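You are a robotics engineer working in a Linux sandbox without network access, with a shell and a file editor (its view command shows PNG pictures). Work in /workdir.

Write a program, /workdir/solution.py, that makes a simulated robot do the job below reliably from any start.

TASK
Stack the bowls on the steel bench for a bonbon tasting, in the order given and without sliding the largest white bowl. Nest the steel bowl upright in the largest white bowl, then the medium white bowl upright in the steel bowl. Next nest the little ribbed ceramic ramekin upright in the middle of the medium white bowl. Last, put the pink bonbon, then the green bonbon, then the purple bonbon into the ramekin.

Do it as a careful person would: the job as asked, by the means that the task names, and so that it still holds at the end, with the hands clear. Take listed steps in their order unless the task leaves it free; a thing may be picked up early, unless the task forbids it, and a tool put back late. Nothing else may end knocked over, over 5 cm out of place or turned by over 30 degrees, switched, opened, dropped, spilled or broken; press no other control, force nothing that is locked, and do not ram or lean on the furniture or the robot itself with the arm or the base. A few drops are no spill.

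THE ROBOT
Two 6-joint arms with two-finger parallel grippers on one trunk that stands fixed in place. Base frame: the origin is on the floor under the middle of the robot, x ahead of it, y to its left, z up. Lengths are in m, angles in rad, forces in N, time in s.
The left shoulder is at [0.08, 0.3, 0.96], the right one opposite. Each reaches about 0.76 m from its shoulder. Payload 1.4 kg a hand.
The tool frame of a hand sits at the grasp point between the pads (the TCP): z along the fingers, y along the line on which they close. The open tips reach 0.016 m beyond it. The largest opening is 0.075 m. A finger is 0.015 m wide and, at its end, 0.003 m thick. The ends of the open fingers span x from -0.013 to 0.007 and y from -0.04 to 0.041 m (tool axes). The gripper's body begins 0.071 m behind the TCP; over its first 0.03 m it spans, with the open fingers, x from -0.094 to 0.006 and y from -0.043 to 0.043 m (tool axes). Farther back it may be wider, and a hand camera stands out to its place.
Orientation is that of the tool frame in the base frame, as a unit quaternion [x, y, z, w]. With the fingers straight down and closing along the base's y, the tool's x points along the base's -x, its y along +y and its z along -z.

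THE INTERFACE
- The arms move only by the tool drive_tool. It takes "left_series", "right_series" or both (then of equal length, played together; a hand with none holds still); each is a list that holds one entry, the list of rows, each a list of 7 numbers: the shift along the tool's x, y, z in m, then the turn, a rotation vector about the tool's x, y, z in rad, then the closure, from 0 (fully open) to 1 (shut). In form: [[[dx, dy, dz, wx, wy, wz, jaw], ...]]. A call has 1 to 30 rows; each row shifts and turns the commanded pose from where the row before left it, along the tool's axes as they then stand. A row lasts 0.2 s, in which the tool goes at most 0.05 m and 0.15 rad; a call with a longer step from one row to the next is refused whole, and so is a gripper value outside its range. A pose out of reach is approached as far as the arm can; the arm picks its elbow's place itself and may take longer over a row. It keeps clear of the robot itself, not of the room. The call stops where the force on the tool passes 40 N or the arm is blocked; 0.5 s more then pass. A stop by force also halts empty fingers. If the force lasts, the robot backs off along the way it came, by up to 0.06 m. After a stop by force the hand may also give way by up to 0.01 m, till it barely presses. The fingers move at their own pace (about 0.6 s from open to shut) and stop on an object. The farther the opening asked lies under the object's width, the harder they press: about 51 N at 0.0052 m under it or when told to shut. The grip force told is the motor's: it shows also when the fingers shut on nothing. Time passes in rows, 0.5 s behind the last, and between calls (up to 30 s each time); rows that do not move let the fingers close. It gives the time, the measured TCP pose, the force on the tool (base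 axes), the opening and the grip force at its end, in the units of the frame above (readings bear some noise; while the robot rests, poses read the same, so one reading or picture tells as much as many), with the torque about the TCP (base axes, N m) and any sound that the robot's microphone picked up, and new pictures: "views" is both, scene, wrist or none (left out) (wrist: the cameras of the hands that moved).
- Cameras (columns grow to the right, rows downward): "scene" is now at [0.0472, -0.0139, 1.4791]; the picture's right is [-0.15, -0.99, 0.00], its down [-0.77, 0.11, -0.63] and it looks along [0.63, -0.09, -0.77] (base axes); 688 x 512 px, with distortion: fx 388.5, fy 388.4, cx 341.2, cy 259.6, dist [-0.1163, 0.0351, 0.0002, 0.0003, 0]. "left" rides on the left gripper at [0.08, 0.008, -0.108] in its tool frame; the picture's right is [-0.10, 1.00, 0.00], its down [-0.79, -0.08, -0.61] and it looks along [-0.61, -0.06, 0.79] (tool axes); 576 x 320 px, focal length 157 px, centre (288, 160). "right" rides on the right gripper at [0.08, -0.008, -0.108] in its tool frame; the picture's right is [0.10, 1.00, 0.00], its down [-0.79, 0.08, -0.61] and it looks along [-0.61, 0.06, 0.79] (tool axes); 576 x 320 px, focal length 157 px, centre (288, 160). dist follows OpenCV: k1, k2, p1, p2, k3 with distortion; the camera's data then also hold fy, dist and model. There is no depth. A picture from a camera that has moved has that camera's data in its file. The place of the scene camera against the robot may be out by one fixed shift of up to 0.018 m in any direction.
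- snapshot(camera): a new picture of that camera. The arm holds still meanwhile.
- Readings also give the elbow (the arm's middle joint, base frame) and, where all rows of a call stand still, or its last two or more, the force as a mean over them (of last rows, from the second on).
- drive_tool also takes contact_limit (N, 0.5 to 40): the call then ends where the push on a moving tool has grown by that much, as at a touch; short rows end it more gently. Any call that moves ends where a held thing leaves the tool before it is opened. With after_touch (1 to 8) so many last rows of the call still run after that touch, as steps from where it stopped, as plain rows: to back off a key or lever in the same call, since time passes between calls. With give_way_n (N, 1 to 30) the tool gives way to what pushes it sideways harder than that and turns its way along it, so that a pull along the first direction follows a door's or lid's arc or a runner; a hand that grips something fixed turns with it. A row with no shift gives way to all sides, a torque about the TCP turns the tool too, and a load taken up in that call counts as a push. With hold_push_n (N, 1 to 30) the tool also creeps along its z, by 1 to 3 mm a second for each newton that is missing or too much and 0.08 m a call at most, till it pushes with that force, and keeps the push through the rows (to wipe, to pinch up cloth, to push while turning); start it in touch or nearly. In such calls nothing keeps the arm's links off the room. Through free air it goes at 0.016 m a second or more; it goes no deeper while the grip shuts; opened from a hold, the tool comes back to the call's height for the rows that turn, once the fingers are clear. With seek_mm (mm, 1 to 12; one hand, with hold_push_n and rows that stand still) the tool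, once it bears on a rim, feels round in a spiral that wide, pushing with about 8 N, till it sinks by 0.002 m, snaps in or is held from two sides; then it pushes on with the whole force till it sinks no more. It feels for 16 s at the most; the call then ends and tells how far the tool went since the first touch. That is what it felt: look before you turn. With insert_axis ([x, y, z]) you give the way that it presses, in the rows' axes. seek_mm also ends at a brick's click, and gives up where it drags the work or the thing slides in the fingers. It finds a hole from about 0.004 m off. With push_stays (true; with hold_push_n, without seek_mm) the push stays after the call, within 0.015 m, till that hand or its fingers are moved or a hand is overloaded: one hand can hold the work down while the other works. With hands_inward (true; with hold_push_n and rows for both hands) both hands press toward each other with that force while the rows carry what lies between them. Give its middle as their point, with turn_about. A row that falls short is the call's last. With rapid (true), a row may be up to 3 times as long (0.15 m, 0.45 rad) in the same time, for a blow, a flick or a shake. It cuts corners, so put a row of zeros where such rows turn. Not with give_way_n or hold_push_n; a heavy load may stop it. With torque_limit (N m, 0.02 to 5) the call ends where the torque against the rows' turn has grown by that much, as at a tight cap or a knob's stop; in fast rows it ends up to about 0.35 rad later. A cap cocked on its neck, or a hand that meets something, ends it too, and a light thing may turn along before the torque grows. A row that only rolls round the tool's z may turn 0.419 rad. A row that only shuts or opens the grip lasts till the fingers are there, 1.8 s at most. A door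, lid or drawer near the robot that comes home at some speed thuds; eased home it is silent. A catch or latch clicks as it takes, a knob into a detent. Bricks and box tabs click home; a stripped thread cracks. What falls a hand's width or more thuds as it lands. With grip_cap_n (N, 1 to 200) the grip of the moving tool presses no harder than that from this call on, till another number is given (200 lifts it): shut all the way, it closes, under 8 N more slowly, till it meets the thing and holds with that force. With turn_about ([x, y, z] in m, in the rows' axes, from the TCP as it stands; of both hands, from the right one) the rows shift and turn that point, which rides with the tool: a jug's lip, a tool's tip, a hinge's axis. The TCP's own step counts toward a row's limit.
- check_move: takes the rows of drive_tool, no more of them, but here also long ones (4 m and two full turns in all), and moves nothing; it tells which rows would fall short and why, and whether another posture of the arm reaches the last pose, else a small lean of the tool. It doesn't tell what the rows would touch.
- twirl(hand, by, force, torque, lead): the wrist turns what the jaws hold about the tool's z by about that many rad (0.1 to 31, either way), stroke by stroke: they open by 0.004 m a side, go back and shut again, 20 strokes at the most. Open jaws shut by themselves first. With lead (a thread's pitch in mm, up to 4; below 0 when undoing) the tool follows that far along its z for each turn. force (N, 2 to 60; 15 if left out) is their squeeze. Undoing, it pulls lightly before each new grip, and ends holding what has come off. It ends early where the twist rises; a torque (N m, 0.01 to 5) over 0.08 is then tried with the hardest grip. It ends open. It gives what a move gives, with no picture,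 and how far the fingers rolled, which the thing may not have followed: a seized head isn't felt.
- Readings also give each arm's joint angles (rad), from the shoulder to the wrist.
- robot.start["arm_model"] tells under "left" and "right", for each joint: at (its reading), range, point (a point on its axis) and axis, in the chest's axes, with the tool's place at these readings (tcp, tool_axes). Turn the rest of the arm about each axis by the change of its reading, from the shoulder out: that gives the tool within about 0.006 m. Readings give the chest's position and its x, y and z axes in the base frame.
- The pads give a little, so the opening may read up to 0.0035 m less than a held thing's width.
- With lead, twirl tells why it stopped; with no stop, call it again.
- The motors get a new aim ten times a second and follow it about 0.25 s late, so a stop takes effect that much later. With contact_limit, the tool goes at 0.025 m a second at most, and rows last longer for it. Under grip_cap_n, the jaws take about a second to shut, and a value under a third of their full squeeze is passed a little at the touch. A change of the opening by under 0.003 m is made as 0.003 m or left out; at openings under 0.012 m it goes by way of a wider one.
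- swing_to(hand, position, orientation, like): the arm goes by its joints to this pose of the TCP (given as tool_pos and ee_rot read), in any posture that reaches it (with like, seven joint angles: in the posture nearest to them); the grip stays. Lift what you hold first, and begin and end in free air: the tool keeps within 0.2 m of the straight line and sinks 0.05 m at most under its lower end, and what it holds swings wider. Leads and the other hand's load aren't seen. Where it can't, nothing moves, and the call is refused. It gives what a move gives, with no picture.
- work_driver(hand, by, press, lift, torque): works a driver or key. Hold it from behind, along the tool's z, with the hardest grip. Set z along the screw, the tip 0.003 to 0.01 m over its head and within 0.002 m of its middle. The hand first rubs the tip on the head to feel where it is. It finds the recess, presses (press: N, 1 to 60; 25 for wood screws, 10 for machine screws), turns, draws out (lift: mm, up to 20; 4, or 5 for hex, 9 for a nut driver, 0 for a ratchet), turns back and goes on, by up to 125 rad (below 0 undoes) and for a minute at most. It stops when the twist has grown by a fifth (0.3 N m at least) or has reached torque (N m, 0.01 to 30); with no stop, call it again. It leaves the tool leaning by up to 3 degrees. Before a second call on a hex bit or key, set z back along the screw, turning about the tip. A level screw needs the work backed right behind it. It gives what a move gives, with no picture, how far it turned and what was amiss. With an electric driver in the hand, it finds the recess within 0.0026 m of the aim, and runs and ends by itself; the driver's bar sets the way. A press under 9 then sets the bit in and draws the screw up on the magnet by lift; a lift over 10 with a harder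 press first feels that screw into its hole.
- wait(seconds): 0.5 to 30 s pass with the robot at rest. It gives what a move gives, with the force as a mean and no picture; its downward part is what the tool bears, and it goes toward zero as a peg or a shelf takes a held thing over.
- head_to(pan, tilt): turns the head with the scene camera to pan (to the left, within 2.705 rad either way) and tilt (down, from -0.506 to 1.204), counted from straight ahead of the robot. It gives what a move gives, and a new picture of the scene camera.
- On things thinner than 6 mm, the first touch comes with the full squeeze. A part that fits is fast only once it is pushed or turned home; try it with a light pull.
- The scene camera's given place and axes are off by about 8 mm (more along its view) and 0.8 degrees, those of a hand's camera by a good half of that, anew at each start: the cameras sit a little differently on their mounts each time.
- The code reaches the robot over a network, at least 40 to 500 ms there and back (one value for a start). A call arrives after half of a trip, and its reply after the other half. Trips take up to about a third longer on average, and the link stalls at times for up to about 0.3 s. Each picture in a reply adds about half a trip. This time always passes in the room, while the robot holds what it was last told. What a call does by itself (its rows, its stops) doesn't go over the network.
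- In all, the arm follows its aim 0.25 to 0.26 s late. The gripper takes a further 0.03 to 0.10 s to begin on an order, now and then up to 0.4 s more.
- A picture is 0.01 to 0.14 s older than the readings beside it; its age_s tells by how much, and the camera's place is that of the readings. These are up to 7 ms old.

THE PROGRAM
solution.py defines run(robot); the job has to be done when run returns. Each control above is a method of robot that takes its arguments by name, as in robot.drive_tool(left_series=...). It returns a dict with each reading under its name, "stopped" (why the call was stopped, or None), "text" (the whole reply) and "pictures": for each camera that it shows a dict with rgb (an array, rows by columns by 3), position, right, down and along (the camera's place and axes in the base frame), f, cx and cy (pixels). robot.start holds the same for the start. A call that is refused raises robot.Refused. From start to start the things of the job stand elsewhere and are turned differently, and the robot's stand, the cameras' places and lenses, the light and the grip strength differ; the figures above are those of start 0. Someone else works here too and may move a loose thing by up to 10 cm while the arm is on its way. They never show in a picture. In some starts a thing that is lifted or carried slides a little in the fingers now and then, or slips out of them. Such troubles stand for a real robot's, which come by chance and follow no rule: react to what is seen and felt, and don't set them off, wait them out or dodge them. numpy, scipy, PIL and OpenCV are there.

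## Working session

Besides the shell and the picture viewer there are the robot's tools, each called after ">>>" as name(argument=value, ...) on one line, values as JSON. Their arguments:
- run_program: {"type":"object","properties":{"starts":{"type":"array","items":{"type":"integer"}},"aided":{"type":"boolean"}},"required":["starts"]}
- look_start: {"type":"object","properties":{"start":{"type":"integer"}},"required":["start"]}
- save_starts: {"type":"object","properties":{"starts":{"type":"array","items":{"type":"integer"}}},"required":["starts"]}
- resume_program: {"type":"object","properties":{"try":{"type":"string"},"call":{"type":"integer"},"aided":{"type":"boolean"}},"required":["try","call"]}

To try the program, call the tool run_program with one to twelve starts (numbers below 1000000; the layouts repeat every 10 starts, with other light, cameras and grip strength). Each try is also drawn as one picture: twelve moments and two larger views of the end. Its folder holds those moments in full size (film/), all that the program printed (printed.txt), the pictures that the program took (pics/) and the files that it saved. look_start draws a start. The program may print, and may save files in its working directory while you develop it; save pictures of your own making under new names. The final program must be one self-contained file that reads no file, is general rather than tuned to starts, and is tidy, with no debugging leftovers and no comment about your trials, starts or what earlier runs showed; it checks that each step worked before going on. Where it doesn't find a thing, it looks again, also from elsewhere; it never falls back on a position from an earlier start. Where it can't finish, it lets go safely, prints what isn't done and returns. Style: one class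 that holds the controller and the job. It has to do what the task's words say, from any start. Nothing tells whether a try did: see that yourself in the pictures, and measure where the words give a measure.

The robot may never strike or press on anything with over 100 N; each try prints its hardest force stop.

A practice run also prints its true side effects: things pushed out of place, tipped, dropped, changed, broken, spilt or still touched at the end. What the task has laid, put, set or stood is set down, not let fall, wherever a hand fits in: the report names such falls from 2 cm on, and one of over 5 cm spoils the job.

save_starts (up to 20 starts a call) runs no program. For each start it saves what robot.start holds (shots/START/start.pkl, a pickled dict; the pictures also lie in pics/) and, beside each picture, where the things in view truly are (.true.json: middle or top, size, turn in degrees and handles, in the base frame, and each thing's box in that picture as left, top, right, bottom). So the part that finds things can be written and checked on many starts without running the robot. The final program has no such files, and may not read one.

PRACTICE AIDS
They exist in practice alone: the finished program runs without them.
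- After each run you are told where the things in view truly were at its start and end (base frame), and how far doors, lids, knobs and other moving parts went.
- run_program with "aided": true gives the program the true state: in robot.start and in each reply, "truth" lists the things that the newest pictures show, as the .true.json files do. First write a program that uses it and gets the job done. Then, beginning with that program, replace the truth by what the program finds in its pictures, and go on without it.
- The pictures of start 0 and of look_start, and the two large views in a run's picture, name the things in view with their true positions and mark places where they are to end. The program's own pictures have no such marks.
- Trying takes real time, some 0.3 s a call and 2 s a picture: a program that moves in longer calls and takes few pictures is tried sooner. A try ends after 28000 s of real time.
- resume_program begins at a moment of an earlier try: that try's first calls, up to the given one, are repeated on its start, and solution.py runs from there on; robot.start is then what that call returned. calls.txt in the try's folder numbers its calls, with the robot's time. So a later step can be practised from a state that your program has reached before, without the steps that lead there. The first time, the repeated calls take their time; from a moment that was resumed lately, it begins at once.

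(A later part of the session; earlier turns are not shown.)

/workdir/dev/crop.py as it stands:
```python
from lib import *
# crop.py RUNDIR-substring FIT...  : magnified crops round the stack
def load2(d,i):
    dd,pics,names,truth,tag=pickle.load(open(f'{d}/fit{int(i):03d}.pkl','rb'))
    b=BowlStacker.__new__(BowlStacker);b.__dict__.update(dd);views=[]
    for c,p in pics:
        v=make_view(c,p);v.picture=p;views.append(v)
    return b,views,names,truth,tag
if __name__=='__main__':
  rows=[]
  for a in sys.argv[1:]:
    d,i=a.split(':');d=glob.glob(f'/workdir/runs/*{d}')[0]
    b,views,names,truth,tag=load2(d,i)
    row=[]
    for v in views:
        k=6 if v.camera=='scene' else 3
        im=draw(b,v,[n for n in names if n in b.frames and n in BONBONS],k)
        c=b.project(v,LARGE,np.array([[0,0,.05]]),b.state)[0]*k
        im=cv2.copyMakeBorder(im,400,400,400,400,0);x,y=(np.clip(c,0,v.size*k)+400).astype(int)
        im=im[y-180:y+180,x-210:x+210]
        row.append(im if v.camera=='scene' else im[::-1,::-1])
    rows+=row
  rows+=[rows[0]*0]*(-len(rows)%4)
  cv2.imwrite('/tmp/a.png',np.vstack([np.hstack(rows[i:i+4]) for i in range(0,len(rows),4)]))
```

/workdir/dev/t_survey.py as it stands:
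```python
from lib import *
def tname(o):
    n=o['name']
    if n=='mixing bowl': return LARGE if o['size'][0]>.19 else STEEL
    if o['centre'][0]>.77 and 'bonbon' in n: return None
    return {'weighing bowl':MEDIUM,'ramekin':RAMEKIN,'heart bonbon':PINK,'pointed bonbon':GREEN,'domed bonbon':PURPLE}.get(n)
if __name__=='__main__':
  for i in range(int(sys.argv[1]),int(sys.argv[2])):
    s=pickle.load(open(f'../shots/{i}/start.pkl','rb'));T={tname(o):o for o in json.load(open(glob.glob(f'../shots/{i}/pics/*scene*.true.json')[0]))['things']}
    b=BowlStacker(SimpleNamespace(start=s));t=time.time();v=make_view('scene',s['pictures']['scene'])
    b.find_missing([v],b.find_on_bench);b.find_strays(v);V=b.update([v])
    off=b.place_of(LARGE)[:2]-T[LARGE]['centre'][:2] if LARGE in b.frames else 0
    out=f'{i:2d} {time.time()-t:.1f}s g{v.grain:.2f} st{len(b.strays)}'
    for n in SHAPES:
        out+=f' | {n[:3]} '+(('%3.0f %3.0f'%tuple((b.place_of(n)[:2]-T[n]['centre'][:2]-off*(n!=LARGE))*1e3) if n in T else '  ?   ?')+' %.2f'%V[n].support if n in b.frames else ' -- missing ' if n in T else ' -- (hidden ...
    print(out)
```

```bash
cd /workdir/dev; sed -n 1,300p src/c_act.py
```

```text
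    def snapshot(self, camera):
        picture = self.robot.snapshot(camera=camera)['pictures'][camera]
        if camera in SIDE:
            return make_view(camera + ' camera', picture)
        self.frames[camera].before = camera_pose(picture)
        return make_view(camera, picture)

    def turn_head(self, pan):
        """Turns the head; most of the scene camera's error goes along with it."""
        if pan != self.head:
            self.head = pan
            self.robot.head_to(pan=pan, tilt=0.75)
            self.read(self.robot.wait(seconds=0.5))
            self.doubt('scene', 0.002, 0.002)

    def scan(self, pan):
        self.turn_head(pan)
        view = self.snapshot('scene')
        self.find_missing([view], self.find_on_bench)
        self.find_strays(view)
        self.turn_head(0)

    def peer(self, hand, pose, find):
        """Searches from this pose of a hand, if the hands are empty."""
        if not any(map(self.held, SIDE)):
            self.travel(hand, pose)
            self.find_missing([self.snapshot('scene'), self.snapshot(hand)], find)
            self.park(hand)

    def survey(self):
        """Looks for all that is not known: straight ahead, down into the bowls with a hand rolled so that its camera
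        sees steeply, with the head turned, and with each hand's camera along the bench."""
        self.scan(0)
        if self.missing(self.handled) and LARGE in self.frames:
            above = self.place_of(LARGE) + 0.19 * Z
            hand = min(SIDE, key=lambda hand: span(hand, above))
            pose = pointing(above - 0.02 * outward(hand, above), heading(hand, above), 0.6)
            self.peer(hand, pose @ rigid(SIDE[hand] * np.pi / 2 * Z), self.find_in_bowls)
        for pan in 0.4, -0.4:
            if self.missing():
                self.scan(pan)
        for hand, side in SIDE.items():
            if self.missing():
                self.peer(hand, pointing([0.52, 0.3 * side, 1.1], -0.5 * side, 0.7), self.find_on_bench)
        for name in self.missing(self.laid) if RAMEKIN in self.frames else ():
            print(f'The {name} is not seen; it was let go in the {RAMEKIN} and shows nowhere else.')
            self.nest(name, RAMEKIN, -0.022 * X, 0.004)

    def look(self, hand, needed):
        """Updates all from the scene camera and this hand's camera, and checks that the needed thing is in its place.
        Another thing that is not seen on the bench is sought there, and else taken to be hidden."""
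        views = [self.snapshot('scene'), self.snapshot(hand)]
        verdicts = self.update(views)
        if needed and (verdicts[needed].gone or not verdicts[needed].cameras and not any(map(self.held, SIDE))):
            self.forget(needed)
            raise RuntimeError(f'The {needed} is not seen where it was expected.')
        for name in self.contents(None):
            if verdicts[name].gone:
                frame, before = self.frames.pop(name), (self.state.copy(), self.covariance.copy())
                self.find_on_bench(views[:1], name)
                if name not in self.frames:
                    self.frames[name], (self.state, self.covariance) = frame, before
        return verdicts

    # Moving.

    def joints_for(self, hand, poses):
        """The joint readings at which the hand truly has these poses."""
        error = self.state[self.slot[hand]]
        return arm_joints(hand, poses @ inverse(rigid(error[:3], error[3:]))) - self.state[self.slot[hand + ' joints']]

    def slack(self, hand, poses):
        """How far the joints stay from the ends of their ranges."""
        q = self.joints_for(hand, poses)
        return np.minimum(q - LIMITS[:, 0], LIMITS[:, 1] - q).min(-1)

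    def in_hand(self, hand):
        """The pose of what a hand holds, in the hand's axes."""
        return inverse(self.pose(hand)) @ self.pose(self.held(hand))

    def leaned(self, hand, pose):
        """The pose, with the hand leaned out no more than it takes to reach it; what it holds keeps its place."""
        held = self.held(hand)
        pivot = pose @ self.in_hand(hand) @ rigid(shift=SHAPES[held].height / 2 * Z) if held else pose
        turns = along(np.cross(outward(hand, pose[:3, 3]), Z), np.radians(np.arange(0, 45, 0.5)))
        options = turned(pose, turns, pivot[:3, 3])
        return options[np.argmax(np.minimum(self.slack(hand, options), 0))]

    def swing(self, hand, q):
        """Sends the arm to these joint angles outright, after which its commanded pose is known."""
        pose = self.arms[hand].command = arm_frames(hand, q)[-1]
        self.read(self.robot.swing_to(hand=hand, position=pose[:3, 3].tolist(), like=np.insert(q, 2, 0).tolist(),
                                      orientation=Rotation.from_matrix(pose[:3, :3]).as_quat().tolist()))

    def send(self, hand, poses, **options):
        """Leads the commanded pose through these poses, one row each."""
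        arm, rows = self.arms[hand], []
        for pose in poses:
            for part in between(arm.command, pose, 0.045):
                turn, shift = difference(arm.command, part)
                rows.append([*shift.tolist(), *turn.tolist(), arm.closure])
                arm.command = part
        for first in range(0, len(rows), 30):
            reply = self.robot.drive_tool(views='none', **{hand + '_series': [rows[first:first + 30]]}, **options)
            self.read(reply)
            trouble = reply['stopped'] or next((key for key in reply if 'out of reach' in key), None)
            if trouble:
                self.swing(hand, np.clip(arm.q + arm.bias, *LIMITS.T))
                raise RuntimeError(f'The {hand} arm stopped: {trouble}')

    def drive(self, hand, goals, pace):
        """Moves through these joint readings. The command leads each moving joint by its dead band, and every joint
        by its bias, which is learnt from where the joints come to rest."""
        arm = self.arms[hand]
        start, sense, commands = arm.q, np.zeros(6), []
        for goal in goals:
            turn, shift = difference(arm_frames(hand, start)[-1], arm_frames(hand, goal)[-1])
            length = max(np.linalg.norm(shift), np.linalg.norm(turn) / 4, np.abs(goal - start).max() / 6)
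            sense = np.where(np.abs(goal - start) > 0.0015, np.sign(goal - start), sense)
            commands += list(np.linspace(start, goal, int(length / pace) + 2)[1:] + arm.bias + DEAD_BAND * sense)
            start = goal
        arm.parked = False
        self.send(hand, arm_frames(hand, np.array(commands + commands[-1:]))[-1])
        arm.bias = np.clip(arm.bias + 0.5 * (goals[-1] - arm.q), -MOST_BIAS, MOST_BIAS)

    def follow(self, hand, poses, pace, corrections):
        """Takes the hand through these true poses, then corrects what is left of the error. The shoulder has the
        widest dead band, so the elbow and the wrist make up for its small errors."""
        arm = self.arms[hand]
        goals = [np.clip(self.joints_for(hand, self.leaned(hand, pose)), *LIMITS.T) for pose in poses]
        self.drive(hand, goals, pace)
        for _ in range(corrections):
            turn, shift = difference(*arm_frames(hand, np.array([arm.q, goals[-1]]))[-1])
            if np.linalg.norm(shift) < 0.0015 and np.linalg.norm(turn) < 0.018:
                break
            self.drive(hand, [goals[-1] + np.clip((arm.q - goals[-1])[1], -0.005, 0.005) * STRETCH], pace)

    def move(self, hand, pose, corrections, pace=0.01):
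        self.follow(hand, between(self.pose(hand), pose), pace, corrections)

    def travel(self, hand, goal, come_down=True):
        """Goes up, across and down to the goal, clear of all that is or may be on the bench. An empty hand stays
        high; a load is carried low and rises only where something is in its way."""
        start, body, held = self.pose(hand), hand_points(hand, self.arms[hand].opening), self.held(hand)
        relief = np.maximum(self.relief(0.012), BENCH + max([0] + [SHAPES[name].height for name in self.missing()]))
        path = np.array([start, *between(start, goal, 0.02)])
        if held:
            body = np.vstack([body, apply(self.in_hand(hand), skin(SHAPES[held]))])
        else:
            path[:, 2, 3] = path[:, 2, 3].max()
        apart = np.linalg.norm(path[:, None, :2, 3] - path[:, :2, 3], axis=-1)
        for _ in range(3):
            rise = clearing_rise(np.array([self.leaned(hand, pose) for pose in path]), body, relief) + 0.013
            path[:, 2, 3] += np.maximum((rise - (CLIMB if held else 0) * apart).max(1), 0)
        down = between(path[-1], goal) if come_down else []
        self.follow(hand, [*between(start, path[0]), *path[1:], *down], 0.025, 0)

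    def set_jaws(self, hand, opening, **options):
        arm = self.arms[hand]
        arm.closure = float(np.clip(1 - opening / WIDEST, 0, 1))
        reply = self.robot.drive_tool(views='none', **{hand + '_series': [[[0] * 6 + [arm.closure]]]}, **options)
        self.read(reply)
        if reply['stopped']:
            arm.command = arm_frames(hand, arm.q)[-1]

    def ease(self, hand, bias):
        """Lets the arm rest where it is, without pressing."""
        arm = self.arms[hand]
        arm.bias = bias
        self.send(hand, [arm_frames(hand, arm.q + bias)[-1]] * 2)

    def touch_down(self, hand, pose):
        """Lowers the fingertips on to the bench at this pose and leaves them pressing lightly, straight down."""
        arm = self.arms[hand]
        self.move(hand, raised(pose, 0.006), 2)
        bias = arm.bias
        self.move(hand, raised(pose, -0.005), 0)
        self.ease(hand, bias - self.sag(hand, CORNER, 1.3))
        arm.bias = bias
        self.fit_touch(hand)

    def let_go(self, hand, opening):
        """Opens the fingers. With half the bias for the load, the joints' friction holds the hand still both before
        and after."""
        self.ease(hand, self.arms[hand].bias / 2)
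        self.set_jaws(hand, opening)
        self.arms[hand].bias = np.zeros(6)

    def park(self, hand):
        if not self.arms[hand].parked:
            self.travel(hand, parking_pose(hand))
            self.arms[hand].parked = True

    def clear_view(self):
        """Brings both hands from in front of the bench to the sides."""
        up = [[0, 0, -0.04, 0, 0, 0, 0]] * 2
        self.read(self.robot.drive_tool(left_series=[up], right_series=[up], views='none'))
        for hand, arm in self.arms.items():
            self.swing(hand, arm_joints(hand, parking_pose(hand)))
            arm.parked = True

    def calibrate(self, hand):
        """Finds where a hand and its camera truly are by a look at its own fingers and at the bowls."""
        self.park(OTHER[hand])
        self.set_jaws(hand, WIDEST)
        for distance, height, least in (0.2, 0.18, 0.68), (0.26, 0.16, 0.62), (0.15, 0.21, 0.5):
            foot = self.place_of(LARGE)
            self.travel(hand, pointing(foot - distance * outward(hand, foot) + height * Z, heading(hand, foot), 0.6))
            fingers_seen = self.fit_fingers(hand, self.snapshot(hand), least)
            if fingers_seen and hand + ' camera' in self.look(hand, LARGE)[LARGE].cameras:
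                self.arms[hand].calibrated = True
                return
        raise RuntimeError(f"The {hand} hand's camera does not find its fingers and the {LARGE}.")

    # Planning.

    def relief(self, margin, without=None):
        """A height map of the bench in cells of a mm, with all things that are in no hand widened by the margin."""
        heights = np.zeros(MAP_SIZE, np.float32)
        things = [(SHAPES[name], self.pose(name)) for name in self.known() if name != without
                  and not self.carried(name)]
        for thing, pose in things + [(SHAPES[PINK], rigid(shift=place)) for place in self.strays]:
            top = top_heights(thing, margin)
            dx, dy = np.mgrid[-len(top):len(top) + 1, -len(top):len(top) + 1]
            own = top[np.minimum(np.rint(np.hypot(dx, dy)).astype(int), len(top) - 1)]
            own += pose[2, 3] - BENCH + (pose[2, 0] * dx + pose[2, 1] * dy) * MM
            row, column = cell(apply(pose, Z[None] * thing.height)[0])
            cells = np.clip(row + dx, 0, MAP_SIZE[0] - 1), np.clip(column + dy, 0, MAP_SIZE[1] - 1)
            heights[cells] = np.maximum(heights[cells], own)
        return heights + BENCH

    def strain(self, hand, poses):
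        """A cost for poses near the arm's limits or with the wrist in the scene camera's way."""
        slack = self.slack(hand, poses)
        eye, tips, wrist = self.place_of('scene'), poses[..., :3, 3], apply(poses, -TCP[None])[..., 0, :]
        aside = np.linalg.norm(np.cross(wrist - eye, unit(tips - eye)), axis=-1)
        return np.where(slack > 0, 0.15 / (np.abs(slack) + 0.1), np.inf) + np.maximum(1 - aside / 0.12, 0)

    def rate_takes(self, hand, name, pose, grips, gape):
        """For each grip its best heading on the thing at this pose: the costs and the grips so turned. The height map
        cannot show the overhang of a tilted bowl, so such a bowl is left out of it."""
        reliefs = [self.relief(margin, name if pose[2, 2] < 0.95 else None) for margin in MARGINS]
        options = rigid(along(Z, circle(72))) @ grips[:, None]
        poses = pose @ options
        cost = self.strain(hand, poses)
        able, body = np.isfinite(cost), hand_points(hand, gape)
        tight, loose = (np.maximum(clearing_rise(poses[able], body, relief), 0) for relief in reliefs)
        cost[able] += np.where(tight > 0.004, np.inf, tight / MM) + np.minimum(loose / 0.01, 3)
        best = np.arange(len(grips)), cost.argmin(1)
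        return cost[best], options[best]

    def slots(self, name, target):
        """Offsets from the seat at which a thing may be set down, with their costs. A bowl may go a little aside to
        leave the outer finger more room. The bonbons lie side by side, the first two at the ramekin's far side."""
        if not isinstance(target, str):
            return ZERO[None], np.zeros(1)
        if name in BOWLS:
            return np.vstack([ZERO, ring(SHAPES[name].play, 0, circle(8))]), np.r_[0, [0.5] * 8]
        seat, offsets = self.seat(target), np.mgrid[-7:8, -7:8, :1].reshape(3, -1).T * 0.003
        offsets = offsets[np.linalg.norm(offsets, axis=1) < 0.023]
        cost = np.zeros(len(offsets))
        for other in set(self.contents(target)) - {name}:
            apart = np.linalg.norm((seat + offsets - self.place_of(other))[:, :2], axis=1)
            cost += np.maximum(0.034 - apart, 0) / 0.0015
        if name != BONBONS[-1]:
            away = outward(min(SIDE, key=lambda hand: span(hand, seat)), seat)
            cost += np.hypot(offsets @ away - 0.015, np.abs(offsets @ np.cross(Z, away)) - 0.017) / 0.002
        best = np.argsort(cost)[:30]
        return offsets[best], cost[best] - cost.min()

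    def rate_lays(self, hand, name, target, grips):
        """For each grip the best way to set the thing down: the costs and its poses at release, seen from the seat."""
        thing, seat = SHAPES[name], self.seat(target)
        offsets, offset_cost = self.slots(name, target)
        tilts = np.radians([-16, -8, 0, 3, 6, 10, 16, 24] if name in BOWLS else [-10, 0, 7, 14, 21, 28, 35, 42])
        drop = thing.foot * np.abs(np.sin(tilts))
        releases = rigid(along(np.cross(outward(hand, seat), Z), tilts), offsets[:, None] + along(Z, drop))
        releases = releases[:, :, None] @ rigid(along(Z, circle(60)))
        base_cost = offset_cost[:, None, None] + np.abs(tilts[:, None]) * (12 if name in BOWLS else 4)
        base_cost, drop = (np.broadcast_to(part, releases.shape[:3]).ravel() for part in (base_cost, drop[:, None]))
        releases = releases.reshape(-1, 4, 4)
        tight, loose = (self.relief(margin, name) for margin in MARGINS)
        costs, best = np.full(len(grips), np.inf), np.zeros_like(grips)
        for i, grip in enumerate(grips):
            body = hand_points(hand, thing.pinch + RELEASE)
            if name in BONBONS:
                body = np.vstack([body, apply(inverse(grip), skin(thing) * [0.8, 0.8, 1])])
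            poses = rigid(shift=seat) @ releases @ grip
            able = np.flatnonzero(self.slack(hand, poses) > 0)
            if len(able):
                rise = np.maximum(clearing_rise(poses[able], body, tight), 0)
                poses = raised(poses[able], rise)
                fall = rise + drop[able]
                cost = base_cost[able] + (fall / 0.008) ** 2 + (np.maximum(fall - 0.018, 0) / 0.005) ** 2
                cost += self.strain(hand, poses)
                cost += np.clip(clearing_rise(poses, body, loose) / 0.008, 0, 2)
                cost[fall > (0.02 if name in BOWLS and isinstance(target, str) else 0.04)] = np.inf
                choice = cost.argmin()
                costs[i], best[i] = cost[choice], raised(releases[able[choice]], rise[choice])
        return costs, best
```

```bash
cd /workdir/dev; sed -n 301,590p src/c_act.py; cat src/d_dev.py
```

```text
    def free_spot(self, name, hands):
        """A free place on the bench, among the places where things have stood, that these hands reach best."""
        grid = np.stack(np.meshgrid(np.arange(0.4, 0.8, 0.01), np.arange(-0.6, 0.6, 0.01), [BENCH]), -1).reshape(-1, 3)
        footprints = np.vstack(self.footprints + [self.footprint(other) for other in self.contents(None)])
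        bench = cv2.convexHull(footprints[:, :2].astype(np.float32))
        room = np.array([cv2.pointPolygonTest(bench, tuple(point[:2]), True) for point in grid]) - SHAPES[name].foot
        gap = self.gap_around(grid, name)
        for place in self.strays:
            gap = np.minimum(gap, np.linalg.norm(grid - place, axis=1) - SHAPES[name].radius - 0.015)
        cost = np.maximum(np.max([span(hand, grid) for hand in hands], axis=0), 0.56)
        cost += 2 * np.maximum(0.045 - gap, 0) + np.maximum(0.04 - room, 0) / 2
        cost += 100 * (np.maximum(0.012 - gap, 0) + np.maximum(0.012 - room, 0))
        return grid[cost.argmin()]

    def plan(self, name, target):
        """The hand, the grip, the opening and the goal for the next move of a thing. With no target, or where the hand
        that can take it reaches the target badly, the goal is a spot on the bench from which it is taken on later."""
        thing, ways = SHAPES[name], []
        grips, lean = grips_on(thing)
        direct = {hand: lean + self.rate_lays(hand, name, target, grips)[0] for hand in SIDE if target}
        for hand in SIDE:
            spot = self.free_spot(name, SIDE if target else [hand])
            aside = lean + self.rate_lays(hand, name, spot, grips)[0]
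            ways.append((direct[hand], hand, target) if target else (aside, hand, spot))
            if target and name not in self.passed_on and self.gap_around(spot, name) > 0.01:
                onward = self.rate_takes(OTHER[hand], name, rigid(shift=spot), grips, thing.takes[0][1])[0]
                ways.append((aside + (onward + direct[OTHER[hand]]).min() + DETOUR, hand, spot))
        plans = []
        for extra, gape, short in thing.takes:
            takes = {hand: self.rate_takes(hand, name, self.pose(name), rigid(shift=-short * Y) @ grips, gape)
                     for hand in SIDE}
            for cost, hand, goal in ways:
                cost = cost + takes[hand][0] + extra
                plans.append((cost.min(), hand, takes[hand][1][cost.argmin()], gape, goal))
        cost, *best = min(plans, key=lambda plan: plan[0])
        if not np.isfinite(cost):
            self.forget(name)
            raise RuntimeError(f'No grip reaches the {name}.')
        return best

    # The job.

    def holds(self, hand):
        """Whether the fingers press on something other than each other; a faint reading is taken again."""
        arm = self.arms[hand]
        for _ in range(4):
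            if arm.squeeze >= 0.4:
                return arm.opening > 0.0011
            self.read(self.robot.wait(seconds=0.5))
        return False

    def check_grip(self, hand):
        if not self.holds(hand):
            raise RuntimeError(f'The {hand} hand does not hold the {self.held(hand)}.')

    def sag(self, hand, point, weight):
        """The bias of the joints that bears this weight at a point in the hand's axes."""
        slope = derivative(lambda q: apply(arm_frames(hand, q)[-1], point[None])[..., 0, 2], self.arms[hand].q)[1]
        return SOFTNESS * slope * weight

    def approach(self, hand, name, grip):
        """Brings the hand near to a thing, looking again on the way."""
        self.travel(hand, backed_off(self.pose(name) @ grip, 0.07))
        self.look(hand, name)
        self.move(hand, backed_off(self.pose(name) @ grip, 0.03), 1, 0.015)
        self.look(hand, name)

    def close_in(self, hand, name, grip):
        """Brings the open fingers around a thing and gives the error that is left. A bonbon between the fingers lies
        in their shadow, so there it need not be seen."""
        for _ in range(3):
            if name in BOWLS:
                self.move(hand, self.pose(name) @ grip, 3)
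                self.look(hand, name)
            else:
                self.touch_down(hand, self.pose(name) @ grip)
                self.update([self.snapshot('scene'), self.snapshot(hand)])
            error = self.place_of(hand) - (self.pose(name) @ grip)[:3, 3]
            if np.linalg.norm(error * [1, 1, 1 if name in BOWLS else 0.4]) < 0.0025:
                break
        if np.linalg.norm(error) > 0.008:
            raise RuntimeError(f'The {hand} hand does not get down to the {name}.')
        return error

    def pinch(self, hand, narrowest):
        """Closes on a bonbon anew and at most a mm farther each time, until a light grip lasts. Under a cap the fingers
        go in steps of 3 mm, or at first of 1 mm, until they are near their aim: asked for 4.2 mm, they go 4 or 6 mm.
        Drag on the bench feels like a grip, but goes once the arm eases off."""
        arm, reached = self.arms[hand], 0.0345
        pressing = arm.command
        for _ in range(90):
            self.set_jaws(hand, reached + 0.005)
            if not np.allclose(arm.command, pressing):
                self.send(hand, [pressing] * 2)
            self.set_jaws(hand, max(arm.opening - 0.0042, reached + 0.0004), grip_cap_n=2)
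            if arm.squeeze > LIGHT_GRIP:
                self.ease(hand, arm.bias)
                self.read(self.robot.wait(seconds=1))
                if arm.squeeze > LIGHT_GRIP and arm.opening < 0.0315:
                    return True
            reached = min(reached, arm.opening)
            if reached < narrowest:
                break
        return False

    def clamp(self, hand, width):
        """Shuts on a bowl's wall."""
        self.set_jaws(hand, 0)
        return self.holds(hand) and self.arms[hand].opening < width + 0.004

    def next_trial(self, hand, name, grip):
        """How far ahead to take a bonbon, and how narrow a grip will do. In a miss the fingers squeeze it out away from
        themselves, so the aim follows it; if it has stayed in its place, it may lie on its side."""
        miss, thing = self.misses.get(name), SHAPES[name]
        trial = SimpleNamespace(hand=hand, place=self.place_of(name), ahead=unit(grip[:3, 2] * [1, 1, 0]), aim=0,
                                narrowest=thing.narrowest)
        if miss and name in BONBONS:
            pushed = (trial.place - miss.place) @ miss.ahead
            if abs(pushed) < 0.0015:
                trial.narrowest = max(miss.narrowest - 0.004, 0.0135)
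            if abs(pushed) < 0.03 and hand == miss.hand:
                trial.aim = np.clip(miss.aim + np.clip(pushed, -0.0016, 0.0016), -0.005, 0.005)
        return trial

    def take(self, hand, name, grip, gape):
        """Picks a thing up, and checks that it has come along."""
        arm, thing = self.arms[hand], SHAPES[name]
        self.set_jaws(hand, gape, grip_cap_n=200)
        self.approach(hand, name, grip)
        if name not in self.handled:
            self.footprints.append(self.footprint(name))
        trial = self.next_trial(hand, name, grip)
        grip = rigid(shift=trial.aim * trial.ahead) @ grip
        trial.aim += self.close_in(hand, name, grip) @ trial.ahead
        self.misses[name] = trial
        if not (self.clamp(hand, thing.pinch) if name in BOWLS else self.pinch(hand, trial.narrowest)):
            self.let_go(hand, gape)
            self.doubt(name, 0, np.array([0.008, 0.008, 0]))
            raise RuntimeError(f'The {hand} hand has no good grip on the {name}.')
        self.handled.add(name)
        self.laid.discard(name)
        aside = difference(self.pose(name) @ grip, self.pose(hand))[1] * Y
        self.attach(name, hand, np.eye(4), rigid(shift=aside) @ inverse(self.pose(hand)) @ self.pose(name))
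        self.doubt(name, 0.05 * (name in BOWLS), 0.003)
        arm.bias = arm.bias + self.sag(hand, self.in_hand(hand)[:3, 3], thing.weight)
        self.move(hand, rigid(shift=(0.025 if name in BOWLS else 0.018) * self.pose(name)[:3, 2]) @ self.pose(hand), 1)
        self.check_grip(hand)
        self.look(hand, None)
        del self.misses[name]

    def release_pose(self, hand, target):
        """The pose, seen from the seat, at which to let go of the thing as it is held; None if there is none."""
        cost, releases = self.rate_lays(hand, self.held(hand), target, inverse(self.in_hand(hand))[None])
        return releases[0] if np.isfinite(cost[0]) else None

    def lay(self, hand, target):
        """Sets the thing in the hand down in a bowl or on the bench, draws back, and checks that it is there."""
        arm, name = self.arms[hand], self.held(hand)

        def goal(height):
            self.check_grip(hand)
            if release is None:
                raise RuntimeError(f'The {name} cannot be set down there as it is held.')
            return raised(rigid(shift=self.seat(target)) @ release @ inverse(self.in_hand(hand)), height)

        release = self.release_pose(hand, target)
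        self.travel(hand, goal(0), come_down=False)
        for most in 1, 0.04, 0.014:
            height = min(most, self.pose(hand)[2, 3] - goal(0)[2, 3])
            if most < 1:
                self.move(hand, goal(height), 2)
            self.look(hand, LARGE if isinstance(target, str) else None)
            if most > 0.02:
                release = self.release_pose(hand, target)
                self.move(hand, goal(height), 1)
        self.move(hand, goal(0.0015), 2, 0.005)
        self.let_go(hand, max(SHAPES[name].pinch, arm.opening) + RELEASE)
        if isinstance(target, str):
            self.nest(name, target, (self.place_of(name) - self.place_of(target)) * [1, 1, 0], 0.004)
            self.laid |= {name} & set(BONBONS)
        else:
            self.stand(name, self.place_of(name), 0.005)
        self.move(hand, backed_off(self.pose(hand), 0.06 if name in BOWLS else 0.09), 0)
        self.look(hand, name)

    def is_done(self, name):
        """Whether a thing is in its bowl and, if it is a bowl that is still empty, upright and in the middle."""
        if name not in self.contents(STEPS[name]):
            return False
        offset = np.linalg.norm((self.place_of(name) - self.place_of(STEPS[name]))[:2])
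        return name in BONBONS or bool(self.contents(name)) or offset < 0.013 and self.pose(name)[2, 2] > np.cos(0.16)

    def steps_left(self):
        return [name for name in STEPS if not self.is_done(name)]

    def put_down(self, hand):
        self.lay(hand, self.free_spot(self.held(hand), [hand]))

    def transfer(self, name, target):
        """Moves a thing once: into its target, or to a spot on the bench."""
        hand, grip, gape, goal = self.plan(name, target)
        while not self.arms[hand].calibrated:
            self.calibrate(hand)
            hand, grip, gape, goal = self.plan(name, target)
        self.park(OTHER[hand])
        self.take(hand, name, grip, gape)
        self.lay(hand, goal)
        if target and goal is not target:
            self.passed_on.add(name)

    def retrieve(self, bonbon):
        """Gets at a bonbon that has fallen in beside the ramekin: the ramekin goes on the bench, and then the bonbon."""
        if RAMEKIN in self.contents(MEDIUM):
            self.transfer(RAMEKIN, None)
            self.forget(bonbon)
            self.withdraw()
            self.survey()
        else:
            self.transfer(bonbon, None)

    def advance(self, name):
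        """Makes the next move that this step needs. A thing that is still in a hand goes on to its bowl if it can, and
        else back on the bench."""
        target = STEPS[name]
        for hand in filter(self.held, SIDE):
            direct = self.held(hand) == name and target in self.frames and self.release_pose(hand, target) is not None
            return self.lay(hand, target) if direct else self.put_down(hand)
        for bonbon in set(self.contents(MEDIUM)) & set(BONBONS):
            return self.retrieve(bonbon)
        if self.missing([name, target]):
            raise RuntimeError(f"Not found: {', '.join(self.missing([name, target]))}.")
        self.transfer(name, target)

    def withdraw(self):
        """Opens, draws back and parks each hand that does not hold a thing; what a hand has lost is forgotten."""
        for hand, arm in self.arms.items():
            if self.held(hand) and not self.holds(hand):
                self.forget(self.held(hand))
            if not arm.parked and not self.held(hand):
                self.let_go(hand, arm.opening + RELEASE)
                self.move(hand, backed_off(self.pose(hand), 0.04), 0)
                self.park(hand)

    def attempt(self, action):
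        """Runs an action and tells whether it went through."""
        try:
            action()
        except (RuntimeError, self.robot.Refused) as setback:
            print(setback)
            return False
        return True

    def go_on(self):
        """Looks the bench over with the hands clear, then works through the steps that are left."""
        self.withdraw()
        self.survey()
        self.checked = not self.steps_left()
        while self.steps_left() and self.tries[self.steps_left()[0]] < TRIES:
            name = self.steps_left()[0]
            self.tries[name] += 3 if self.missing([name, STEPS[name]]) else 1
            self.advance(name)

    def let_all_go(self):
        self.withdraw()
        for hand in filter(self.held, SIDE):
            self.put_down(hand)
        self.withdraw()

    def work(self):
        self.attempt(self.clear_view)
        for _ in range(30):
            if self.attempt(self.go_on) and (self.checked or self.steps_left()):
                break
        for _ in range(4):
            if self.attempt(self.let_all_go):
                break
        for name in self.steps_left():
            print(f'Not done: the {name} is not in the {STEPS[name]}.')


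def run(robot):
    BowlStacker(robot).work()

# ---- development logging ----
import pickle, time, traceback
np.set_printoptions(precision=1, suppress=True, linewidth=220, floatmode='fixed')
_make_view = make_view
_print = print
def note(*a):
    with open('dev.txt', 'a') as f: _print(*a, file=f)
print = note
def make_view(camera, picture):
    v = _make_view(camera, picture); v.picture = picture; return v
def tname(o):
    n = o['name']
    if n == 'mixing bowl': return LARGE if max(o['size']) > .19 else STEEL
    if o['centre'][0] > .78 and 'bonbon' in n: return None
    return {'weighing bowl': MEDIUM, 'ramekin': RAMEKIN, 'heart bonbon': PINK, 'pointed bonbon': GREEN, 'domed bonbon': PURPLE}.get(n)
class Proxy:
    def __init__(s, robot):
        s.r = robot; s.start = robot.start; s.Refused = robot.Refused; s.log = []; s.truth = {}; s.last = robot.start
    def __getattr__(s, name):
        def call(**kw):
            r = getattr(s.r, name)(**kw)
            s.log.append((name, kw, {k: v for k, v in r.items() if k != 'pictures'}))
            if 'time' in r and 'left_tool_pos' in r: s.last = r
            if r.get('truth'): s.truth.update({tname(o): o for o in r['truth']})
            if r.get('stopped') or any('sound' in k or 'heard' in k for k in r): print('   !!', len(s.log), name, r.get('stopped'), {k: v for k, v in r.items() if 'sound' in k or 'heard' in k})
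            return r
        return call
class Dev(BowlStacker):
    nfit = 0; tag = ''; quiet = False
    def pinch(s, hand, *widths):
        s.quiet = True
        try: r = super().pinch(hand, *widths)
        finally: s.quiet = False
        s.say(f'    PINCHED {r} {s.arms[hand].opening * 1e3:.1f} F {s.arms[hand].squeeze}'); return r
    def say(s, *a): note(f'[{len(s.robot.log):3d} {s.robot.last["time"]:5.0f}s]', *a)
    def marks(s, pairs, state):
        r = super().marks(pairs, state); s.sups = getattr(s, 'sups', []) + [{(m.name, m.view.camera): m.support for m in r}]; return r
    def peer(s, hand, pose, find):
        s.say('PEER', find.__name__[5:], hand); return super().peer(hand, pose, find)
    def go_on(s):
        s.say('GO ON'); return super().go_on()
    def update(s, views):
        d = {k: v for k, v in s.__dict__.items() if k != 'robot'}; names = s.known()
        pickle.dump((d, [(v.camera, v.picture) for v in views], names, s.robot.truth, s.tag), open(f'fit{s.nfit:03d}.pkl', 'wb'))
        s.sups = []; r = super().update(views)
        out = ''
        for n in names:
            a = [next((f'{u[n, v.camera] * 100:.0f}' + ('' if u is s.sups[-1] else 'x') for u in s.sups[::-1] if (n, v.camera) in u), '-') for v in views]
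            if set(a) != {'-'}: out += f' {n[:3]} ' + '/'.join(a) + (' GONE' if n in r and r[n].gone else '')
        T = s.robot.truth
        if LARGE in T and LARGE in s.frames:
            mid = lambda n: apply(s.pose(n), Z[None] * SHAPES[n].height / 2)[0]
            off = mid(LARGE) - T[LARGE]['centre']
            if s.tag in T and s.tag in s.frames:
                out += f' | {s.tag[:3]} err {(mid(s.tag) - T[s.tag]["centre"] - off) * 1e3} tilt {np.degrees(np.arccos(min(s.pose(s.tag)[2, 2], 1))):.0f}/{T[s.tag].get("tilt")} rel {(np.array(T[s.tag]["centre"]) - T[LARGE]["centre"]) * 1e3} lar {np.array(T[LARGE]["centre"][:2]) * 1e3}'
        s.say(f'  fit{s.nfit}' + out); s.nfit += 1
        return r
    def follow(s, hand, poses, pace, corrections):
        n = len(s.robot.log); super().follow(hand, poses, pace, corrections)
        want = s.leaned(hand, poses[-1]); got = s.pose(hand)
        s.say(f'    move {hand[0]} to {want[:3, 3] * 1e3} miss {(got[:3, 3] - want[:3, 3]) * 1e3} {np.degrees(np.linalg.norm(difference(want, got)[0])):.1f}deg lean {np.degrees(np.linalg.norm(difference(want, poses[-1])[0])):.0f} calls {len(s.robot.log) - n} bias {(s.arms[hand].bias * 1e3).round().astype(int)}')
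    def set_jaws(s, hand, opening, **o):
        p = s.place_of(hand); super().set_jaws(hand, opening, **o)
        if s.quiet and s.arms[hand].squeeze < 0.9: return
        s.say(f'    jaws {hand[0]} {opening * 1e3:.1f} -> {s.arms[hand].opening * 1e3:.1f} F {s.robot.last[hand + "_gripper_force"]} moved {(s.place_of(hand) - p) * 1e3}')
    def ease(s, hand, bias):
        p = s.place_of(hand); super().ease(hand, bias); s.say(f'    ease, moved {(s.place_of(hand) - p) * 1e3} bias {bias * 1e3}')
    def close_in(s, hand, name, grip):
        r = super().close_in(hand, name, grip); a = unit(grip[:3, 2] * [1, 1, 0]); m = s.place_of(hand) - (s.pose(name) @ grip)[:3, 3]
        s.say(f'    CLOSED IN along {m @ a * 1e3:.1f} side {m @ np.cross(Z, a) * 1e3:.1f} up {m[2] * 1e3:.1f}'); return r
    def next_trial(s, hand, name, grip):
        t = super().next_trial(hand, name, grip); m = s.misses.get(name)
        if m: s.say(f'    TRIAL pushed {(t.place - m.place) @ m.ahead * 1e3:.1f} aim {t.aim * 1e3:.1f} narrowest {t.narrowest * 1e3:.1f}')
        return t
    def fit_fingers(s, hand, view, least):
        pickle.dump(({k: v for k, v in s.__dict__.items() if k != 'robot'}, [(view.camera, view.picture)], [hand], s.robot.truth, s.tag), open(f'fing{hand}{least}.pkl', 'wb'))
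        r = super().fit_fingers(hand, view, least); s.say('  FINGERS', hand, r, [round(v, 2) for v in s.sups[-1].values()], s.state[s.slot[hand + ' camera']] * 1e3); return r
    def fit_touch(s, hand):
        z = lambda: (apply(s.pose(hand), CORNER[None])[0, 2] - BENCH - CORNER_HEIGHT) * 1e3
        a = z(); super().fit_touch(hand); s.say(f'    touch {a:.1f} -> {z():.1f}')
    def let_go(s, hand, opening):
        p = s.place_of(hand); super().let_go(hand, opening); s.say(f'    let go, moved {(s.place_of(hand) - p) * 1e3}')
    def take(s, hand, name, grip, gape):
        s.tag = name; s.say('TAKE', hand, name, 'pitch %.0f' % np.degrees(np.arccos(-grip[2, 2])), 'gape', gape); return super().take(hand, name, grip, gape)
    def lay(s, hand, target):
        s.tag = s.held(hand); s.say('LAY', hand, s.tag, target if isinstance(target, str) else target * 1e3); return super().lay(hand, target)
    def rate_lays(s, hand, name, target, grips):
        r = super().rate_lays(hand, name, target, grips)
        if len(grips) == 1: s.say(f'  release cost {r[0][0]:.1f} at {r[1][0][:3, 3] * 1e3} tilt {np.degrees(np.arccos(min(r[1][0][2, 2], 1))):.0f}')
        return r
def run(robot):
    p = Proxy(robot); b = Dev(p); t0 = time.time()
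    try: b.work()
    except Exception: print(traceback.format_exc()); _print(traceback.format_exc()[-400:])
    print('real', round(time.time() - t0), 'cpu', round(time.process_time()), 'robot', round(p.last['time']))
    pickle.dump(p.log, open('log.pkl', 'wb'))
```

```bash
cd /workdir/dev; cat drift.py; ls /workdir; ls /workdir/*/ | head -50 | tail -20
```

```text
from crop import *
from t_survey import tname
import re
for d in sorted(sum([glob.glob(f'/workdir/runs/{int(r):03d}_start*') for r in sys.argv[1:]],[])):
    lines=open(d+'/dev.txt').read().split('\n'); L=pickle.load(open(d+'/log.pkl','rb')); hand=name=None
    for i,l in enumerate(lines):
        m=re.search(r'TAKE (\w+) (\w+ \w+) pitch (\d+)',l)
        if m: hand,name,pitch=m.groups()
        if 'CLOSED IN' in l and 'bonbon' in name:
            j=next((j for j in range(i,len(lines)) if 'PINCHED' in lines[j] or 'TAKE' in lines[j]),None)
            if j is None or 'TAKE' in lines[j]: continue
            c0,c1=int(l[1:].split()[0]),int(lines[j][1:].split()[0])
            def P(c):
                while hand+'_tool_pos' not in L[c-1][2]: c-=1
                r=L[c-1][2]; return rigid(Rotation.from_quat(r[hand+'_ee_rot']).as_rotvec(),r[hand+'_tool_pos'])
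            a=unit(P(c0)[:3,2]*[1,1,0]); M=np.array([a,np.cross(Z,a),Z])
            ce=next((int(x[1:].split()[0]) for x in lines[i:j] if 'ease' in x),c1+1)-1
            D=lambda c:M@(apply(P(c),CORNER[None])-apply(P(c0),CORNER[None]))[0]*1e3
            T=lambda c:next((np.array(o['centre']) for o in L[c-1][2].get('truth',[]) if tname(o)==name),np.full(3,np.nan))
            ok='True' in lines[j] and not any('does not hold' in x for x in lines[j:j+5])
            f=lambda v:' '.join(f'{x:5.1f}' for x in v)
            print(d[14:17],d[-2:],name[:3],hand[0],pitch,'OK ' if ok else 'BAD','n%2d'%(ce-c0),'at',f(map(float,l.split()[-5::2])),'| drift',f(D(ce)),'| end',f(D(c1)),'| push',f(M@(T(ce)-T(c0))*1e3),'|',f(M@(T(c1)-T(c0))*1e3),lines[j].split()[-3])
dev
pics
runs
shots
solution.py
start0
e24.py
e25.py
ed.py
fing.py
fric.py
fz.py
ga.py
gf.py
gf2.py
gg.py
grips.py
held.py
hf.py
ho.py
inhand.py
jw.py
k.py
kin.py
lib.py
look.py
```

```bash
cd /workdir/dev; cat summ.py; cat pin.py; python drift.py 040 039 2>&1 | cut -c1-200 | head -90
```

```text
import sys,re,glob
# summ.py RUN [starts]: the course of each try in short
for d in sorted(glob.glob(f'/workdir/runs/{int(sys.argv[1]):03d}_start*'),key=lambda d:int(d.split('start')[1])):
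    s=d.split('start')[1]
    if sys.argv[2:] and s not in sys.argv[2:]: continue
    out=f'S{s}:';lar=None;last='';fit=0
    for l in open(d+'/dev.txt'):
        l=l.rstrip();m=re.search(r'fit(\d+)',l)
        if m: fit=int(m[1])
        m=re.search(r'lar \[ *(\S+) +(\S+?) *\]',l)
        if m:
            p=(float(m[1]),float(m[2]))
            if lar and abs(p[0]-lar[0])+abs(p[1]-lar[1])>2.5: out+=f' LAR{p[0]-lar[0]:+.0f}{p[1]-lar[1]:+.0f}@f{fit}';lar=p
            lar=lar or p
        if m:=re.search(r'TAKE (.)\S+ (...).* pitch (\d+) gape (\S+)',l): out+=f' | f{fit+1} {m[2]}.{m[1]}{m[3]}'+('n' if m[4] in('0.037','0.018') else '')
        elif m:=re.search(r'(?:jaws .|PINCHED) (0.0|True|False)(?: ->)? (\S+) F (\S+)',l): out+=f' o{m[2]}'+(f'/{m[3]}' if m[1]!='0.0' else '')
        elif m:=re.search(r'LAY .* \[',l): out+=' >bench'
        elif m:=re.search(r'release cost \S+ at \[.* (\S+) *\] tilt (\d+)',l): last=f' h{float(m[1]):.0f}t{m[2]}'
        elif 'let go, moved' in l: out+=last;last=''
        elif 'PEER' in l: out+=' PEER'+l.split('PEER')[1][:9].replace(' ','')
        elif '!!' in l:
            if 'swing' not in l: out+=' !!'+l.split()[1]+(' SLIP' if 'left the tool' in l else ' '+l[-60:])
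        elif not l.startswith('[') and 'left the tool' not in l: out+=' {'+l[:70].replace('Not seen where expected','unseen').replace(' bonbon','').replace('hand ','')+'}'
    print(out)
import re,glob,sys
# pin.py RUN...: each first and later take of a bonbon: hand, pitch, place at closing, outcome
rows=[]
for run in sys.argv[1:]:
  for d in sorted(glob.glob(f'/workdir/runs/{int(run):03d}_start*')):
    cur=None
    for l in open(d+'/dev.txt'):
        if m:=re.search(r'TAKE (.)\S+ (pin|gre|pur).* pitch (\d+)',l): cur=dict(s=d.split('/')[-1].replace('_start',':'),h=m[1],n=m[2],p=int(m[3]),j='',miss='')
        elif 'TAKE' in l: cur=None
        elif cur:
            if m:=re.search(r'CLOSED IN along (\S+) side (\S+) up (\S+)',l): cur['at']=m.groups();cur['in']=1
            elif (m:=re.search(r'move . to .* miss \[.* (\S+?) *\]',l)) and 'in' not in cur: cur['miss']=m[1]
            elif (m:=re.search(r'jaws . (\S+) -> (\S+) F (\S+) moved \[.* (\S+?) *\]',l)) and 'in' in cur: cur['j']+=f' {m[1]}>{m[2]}/{m[3]}'+(f'^{m[4]}' if abs(float(m[4]))>0.7 else '')
            elif m:=re.search(r'PINCHED (\S+)',l): cur['ok']=m[1][0];rows.append(cur);cur=None
for r in sorted(rows,key=lambda r:(r['n'],r['h'],r['p'])): print(r['n'],r['h'],r['p'],r['s'],'miss',r['miss'],'at',*r['at'],r['ok'],r['j'])
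039 33 pin r 48 OK  n14 at   0.8  -0.6   0.2 | drift  -0.1   0.1  -0.4 | end  -0.2  -0.4   0.3 | push  -0.0   1.4   1.0 |  -0.0   1.4   1.0 28.7
039 39 pin r 48 OK  n16 at   0.1  -1.6   0.1 | drift  -0.3   0.7  -0.0 | end  -1.3   0.5   0.6 | push   0.1  -1.4   1.0 |  -0.6  -0.8   1.0 27.0
040 40 pin r 48 OK  n12 at   1.1  -0.3   1.5 | drift   0.1   1.6   0.2 | end   0.4   1.7   0.5 | push   0.6   3.6   1.0 |   0.6   3.6   1.0 28.8
040 40 gre l 44 OK  n26 at   1.1   2.1  -0.2 | drift  -0.0  -0.9  -0.3 | end   0.1  -0.9   0.1 | push   0.0   0.0   0.0 |   0.0   0.0   0.0 26.8
040 40 gre l 44 OK  n16 at   0.0   0.9  -0.7 | drift   0.3  -0.2  -0.2 | end   1.0   0.3   0.6 | push   0.7   0.7   0.0 |   0.7   0.7   0.0 28.8
040 40 pur l 28 OK  n 2 at  -1.5   0.7  -0.5 | drift   0.1  -0.3  -0.1 | end   0.5  -2.0   0.5 | push   0.0   0.0   0.0 |   0.5  -1.3   1.0 27.6
040 42 pin r 48 OK  n18 at  -0.6  -0.3   0.4 | drift   0.3  -0.8   0.0 | end   0.4  -0.9   0.4 | push  -0.0   1.4   1.0 |  -0.0   1.4   1.0 27.3
040 42 gre l 48 OK  n14 at   0.5   0.2   0.5 | drift   0.3  -2.5  -0.1 | end   0.3  -2.4   0.6 | push  -0.2  -2.2   0.0 |  -0.2  -2.2   0.0 27.3
040 43 pin r 44 OK  n14 at   1.5  -1.7   0.7 | drift  -0.3  -0.3   0.0 | end  -0.2   0.7   0.8 | push   0.7  -0.7   1.0 |   0.0   0.0   1.0 28.1
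040 44 pin r 48 OK  n16 at  -0.8   1.9   0.3 | drift   0.3   0.2   0.0 | end   0.2  -0.2   0.2 | push   0.3   2.2   1.0 |   0.3   2.2   0.0 27.8
040 44 gre r 48 OK  n22 at   1.6  -0.8   2.3 | drift   1.3  -0.9   0.0 | end   2.7  -1.9   0.4 | push  -0.3   1.0   0.0 |   1.9   0.6   0.0 27.8
040 44 pur r 44 OK  n16 at   0.5  -1.5  -0.6 | drift  -1.3  -2.4   0.1 | end  -1.2  -3.6   1.4 | push   0.6  -5.1   1.0 |  -0.5  -6.0   1.0 27.5
040 45 pin r 48 OK  n10 at   0.9  -0.4   1.7 | drift   0.4   1.0   0.2 | end   0.5   0.8   0.3 | push   1.1   2.6   1.0 |   1.1   2.6   1.0 30.6
040 45 gre l 44 OK  n16 at  -2.0   0.5  -0.4 | drift   0.1  -0.4  -0.2 | end   0.3  -0.3   0.2 | push   0.0   0.0   0.0 |   0.0   0.0   0.0 28.9
040 45 gre r 48 OK  n16 at   0.6   0.7  -1.1 | drift   0.3   0.3  -0.1 | end   0.4   0.6   0.2 | push   0.0   0.0   0.0 |   0.0   0.0   0.0 27.9
040 46 pin r 48 OK  n20 at  -0.2  -1.2  -0.8 | drift  -1.8   2.4  -0.3 | end  -1.7   2.6   0.3 | push  -0.5   0.9   1.0 |   0.4   1.3   1.0 28.9
040 46 gre l 48 OK  n28 at  -0.8   1.0  -0.9 | drift  -0.2  -0.3   0.1 | end   0.4  -0.8   0.2 | push   0.0   0.0   0.0 |   0.0   0.0   0.0 28.1
040 46 pur l 28 OK  n24 at  -0.9   0.5   0.2 | drift   0.1   0.9  -0.6 | end   0.1   0.7  -0.2 | push   0.4   0.9   1.0 |   0.4   0.9   1.0 28.1
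040 47 pin r 48 OK  n16 at  -0.3  -1.0   1.2 | drift   0.5  -0.3  -0.1 | end   0.0   0.6   0.7 | push   0.4  -0.9   1.0 |   0.0   0.0   1.0 27.7
040 47 gre l 44 OK  n22 at  -1.6   0.0  -0.4 | drift   1.0   0.7  -0.4 | end   1.0   1.4   0.4 | push   0.0   0.0   0.0 |   0.0   0.0   1.0 27.7
040 47 gre r 48 OK  n16 at  -1.0   2.0  -0.8 | drift   0.6   1.6   0.8 | end   0.7   1.7   0.8 | push  -0.4   3.1   0.0 |  -0.4   3.1   0.0 29.2
040 47 pur l 24 OK  n 2 at  -0.5   0.8   1.0 | drift  -0.2   1.2   0.0 | end  -1.9  -2.5   0.1 | push   0.0   0.0   0.0 |   0.6  -1.9   1.0 29.2
040 48 pin r 48 OK  n20 at   0.6  -0.6  -0.4 | drift  -0.1   0.1  -0.1 | end   0.5  -0.1   0.2 | push   0.5   2.2   1.0 |   0.5   2.2   1.0 26.9
040 48 gre l 44 BAD n72 at   0.1   1.7  -0.1 | drift   0.1   0.6   0.7 | end  -1.2  -2.3   1.0 | push  -0.6   0.8   0.0 |  -4.4  -0.9   0.0 24.9
040 48 gre l 44 BAD n50 at  -0.4   2.0  -0.2 | drift  -1.6  -0.2  -0.3 | end  -0.0   0.2   5.5 | push  -3.1  -0.8   0.0 |  -4.4  -0.6   0.0 24.9
040 48 gre l 44 BAD n12 at  -0.8   1.9  -0.4 | drift   0.8  -0.2   0.1 | end  -1.1  -2.0   1.5 | push  -0.5   0.8   0.0 |  -7.5  -1.3   0.0 24.4
040 48 gre l 44 OK  n12 at  -0.6   1.5  -0.5 | drift   0.3  -0.4   0.0 | end   0.8   0.5   0.5 | push   0.0   0.0   0.0 |   1.3  -0.4   0.0 29.1
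040 48 pur l 32 BAD n30 at   0.5   1.4  -0.5 | drift  -0.8   0.8   0.2 | end  -1.2   0.0   0.8 | push   1.2   1.9   1.0 |   3.6  -0.1   0.0 26.3
040 48 pur l 32 BAD n14 at  -1.3  -0.1  -1.1 | drift  -0.9  -0.5  -0.4 | end  -0.7  -0.0   0.2 | push  -0.3  -1.4   0.0 |  -0.3  -1.4   0.0 28.6
040 48 pur l 32 BAD n16 at  -1.0   0.7  -0.8 | drift  -1.2   2.4  -0.1 | end  -3.3   0.8   0.8 | push   0.8   0.6   0.0 |   3.6   0.1   0.0 25.2
040 48 pur l 32 BAD n20 at   0.1  -0.1  -0.6 | drift  -0.6   1.0   0.1 | end  -0.2   0.4   4.0 | push   0.0   0.0   1.0 |   3.4  -1.3   0.0 25.5
040 48 pur l 32 OK  n20 at   0.1  -1.1  -0.4 | drift  -2.2   1.4  -0.1 | end  -1.9   1.5   1.5 | push   1.4  -0.3   1.0 |   1.9  -1.2   1.0 27.2
040 49 pin r 48 OK  n12 at  -0.6  -0.5   1.2 | drift  -0.3   1.9   0.0 | end  -0.3   2.0   0.3 | push   0.6   4.4   1.0 |   0.6   4.4   1.0 30.2
```

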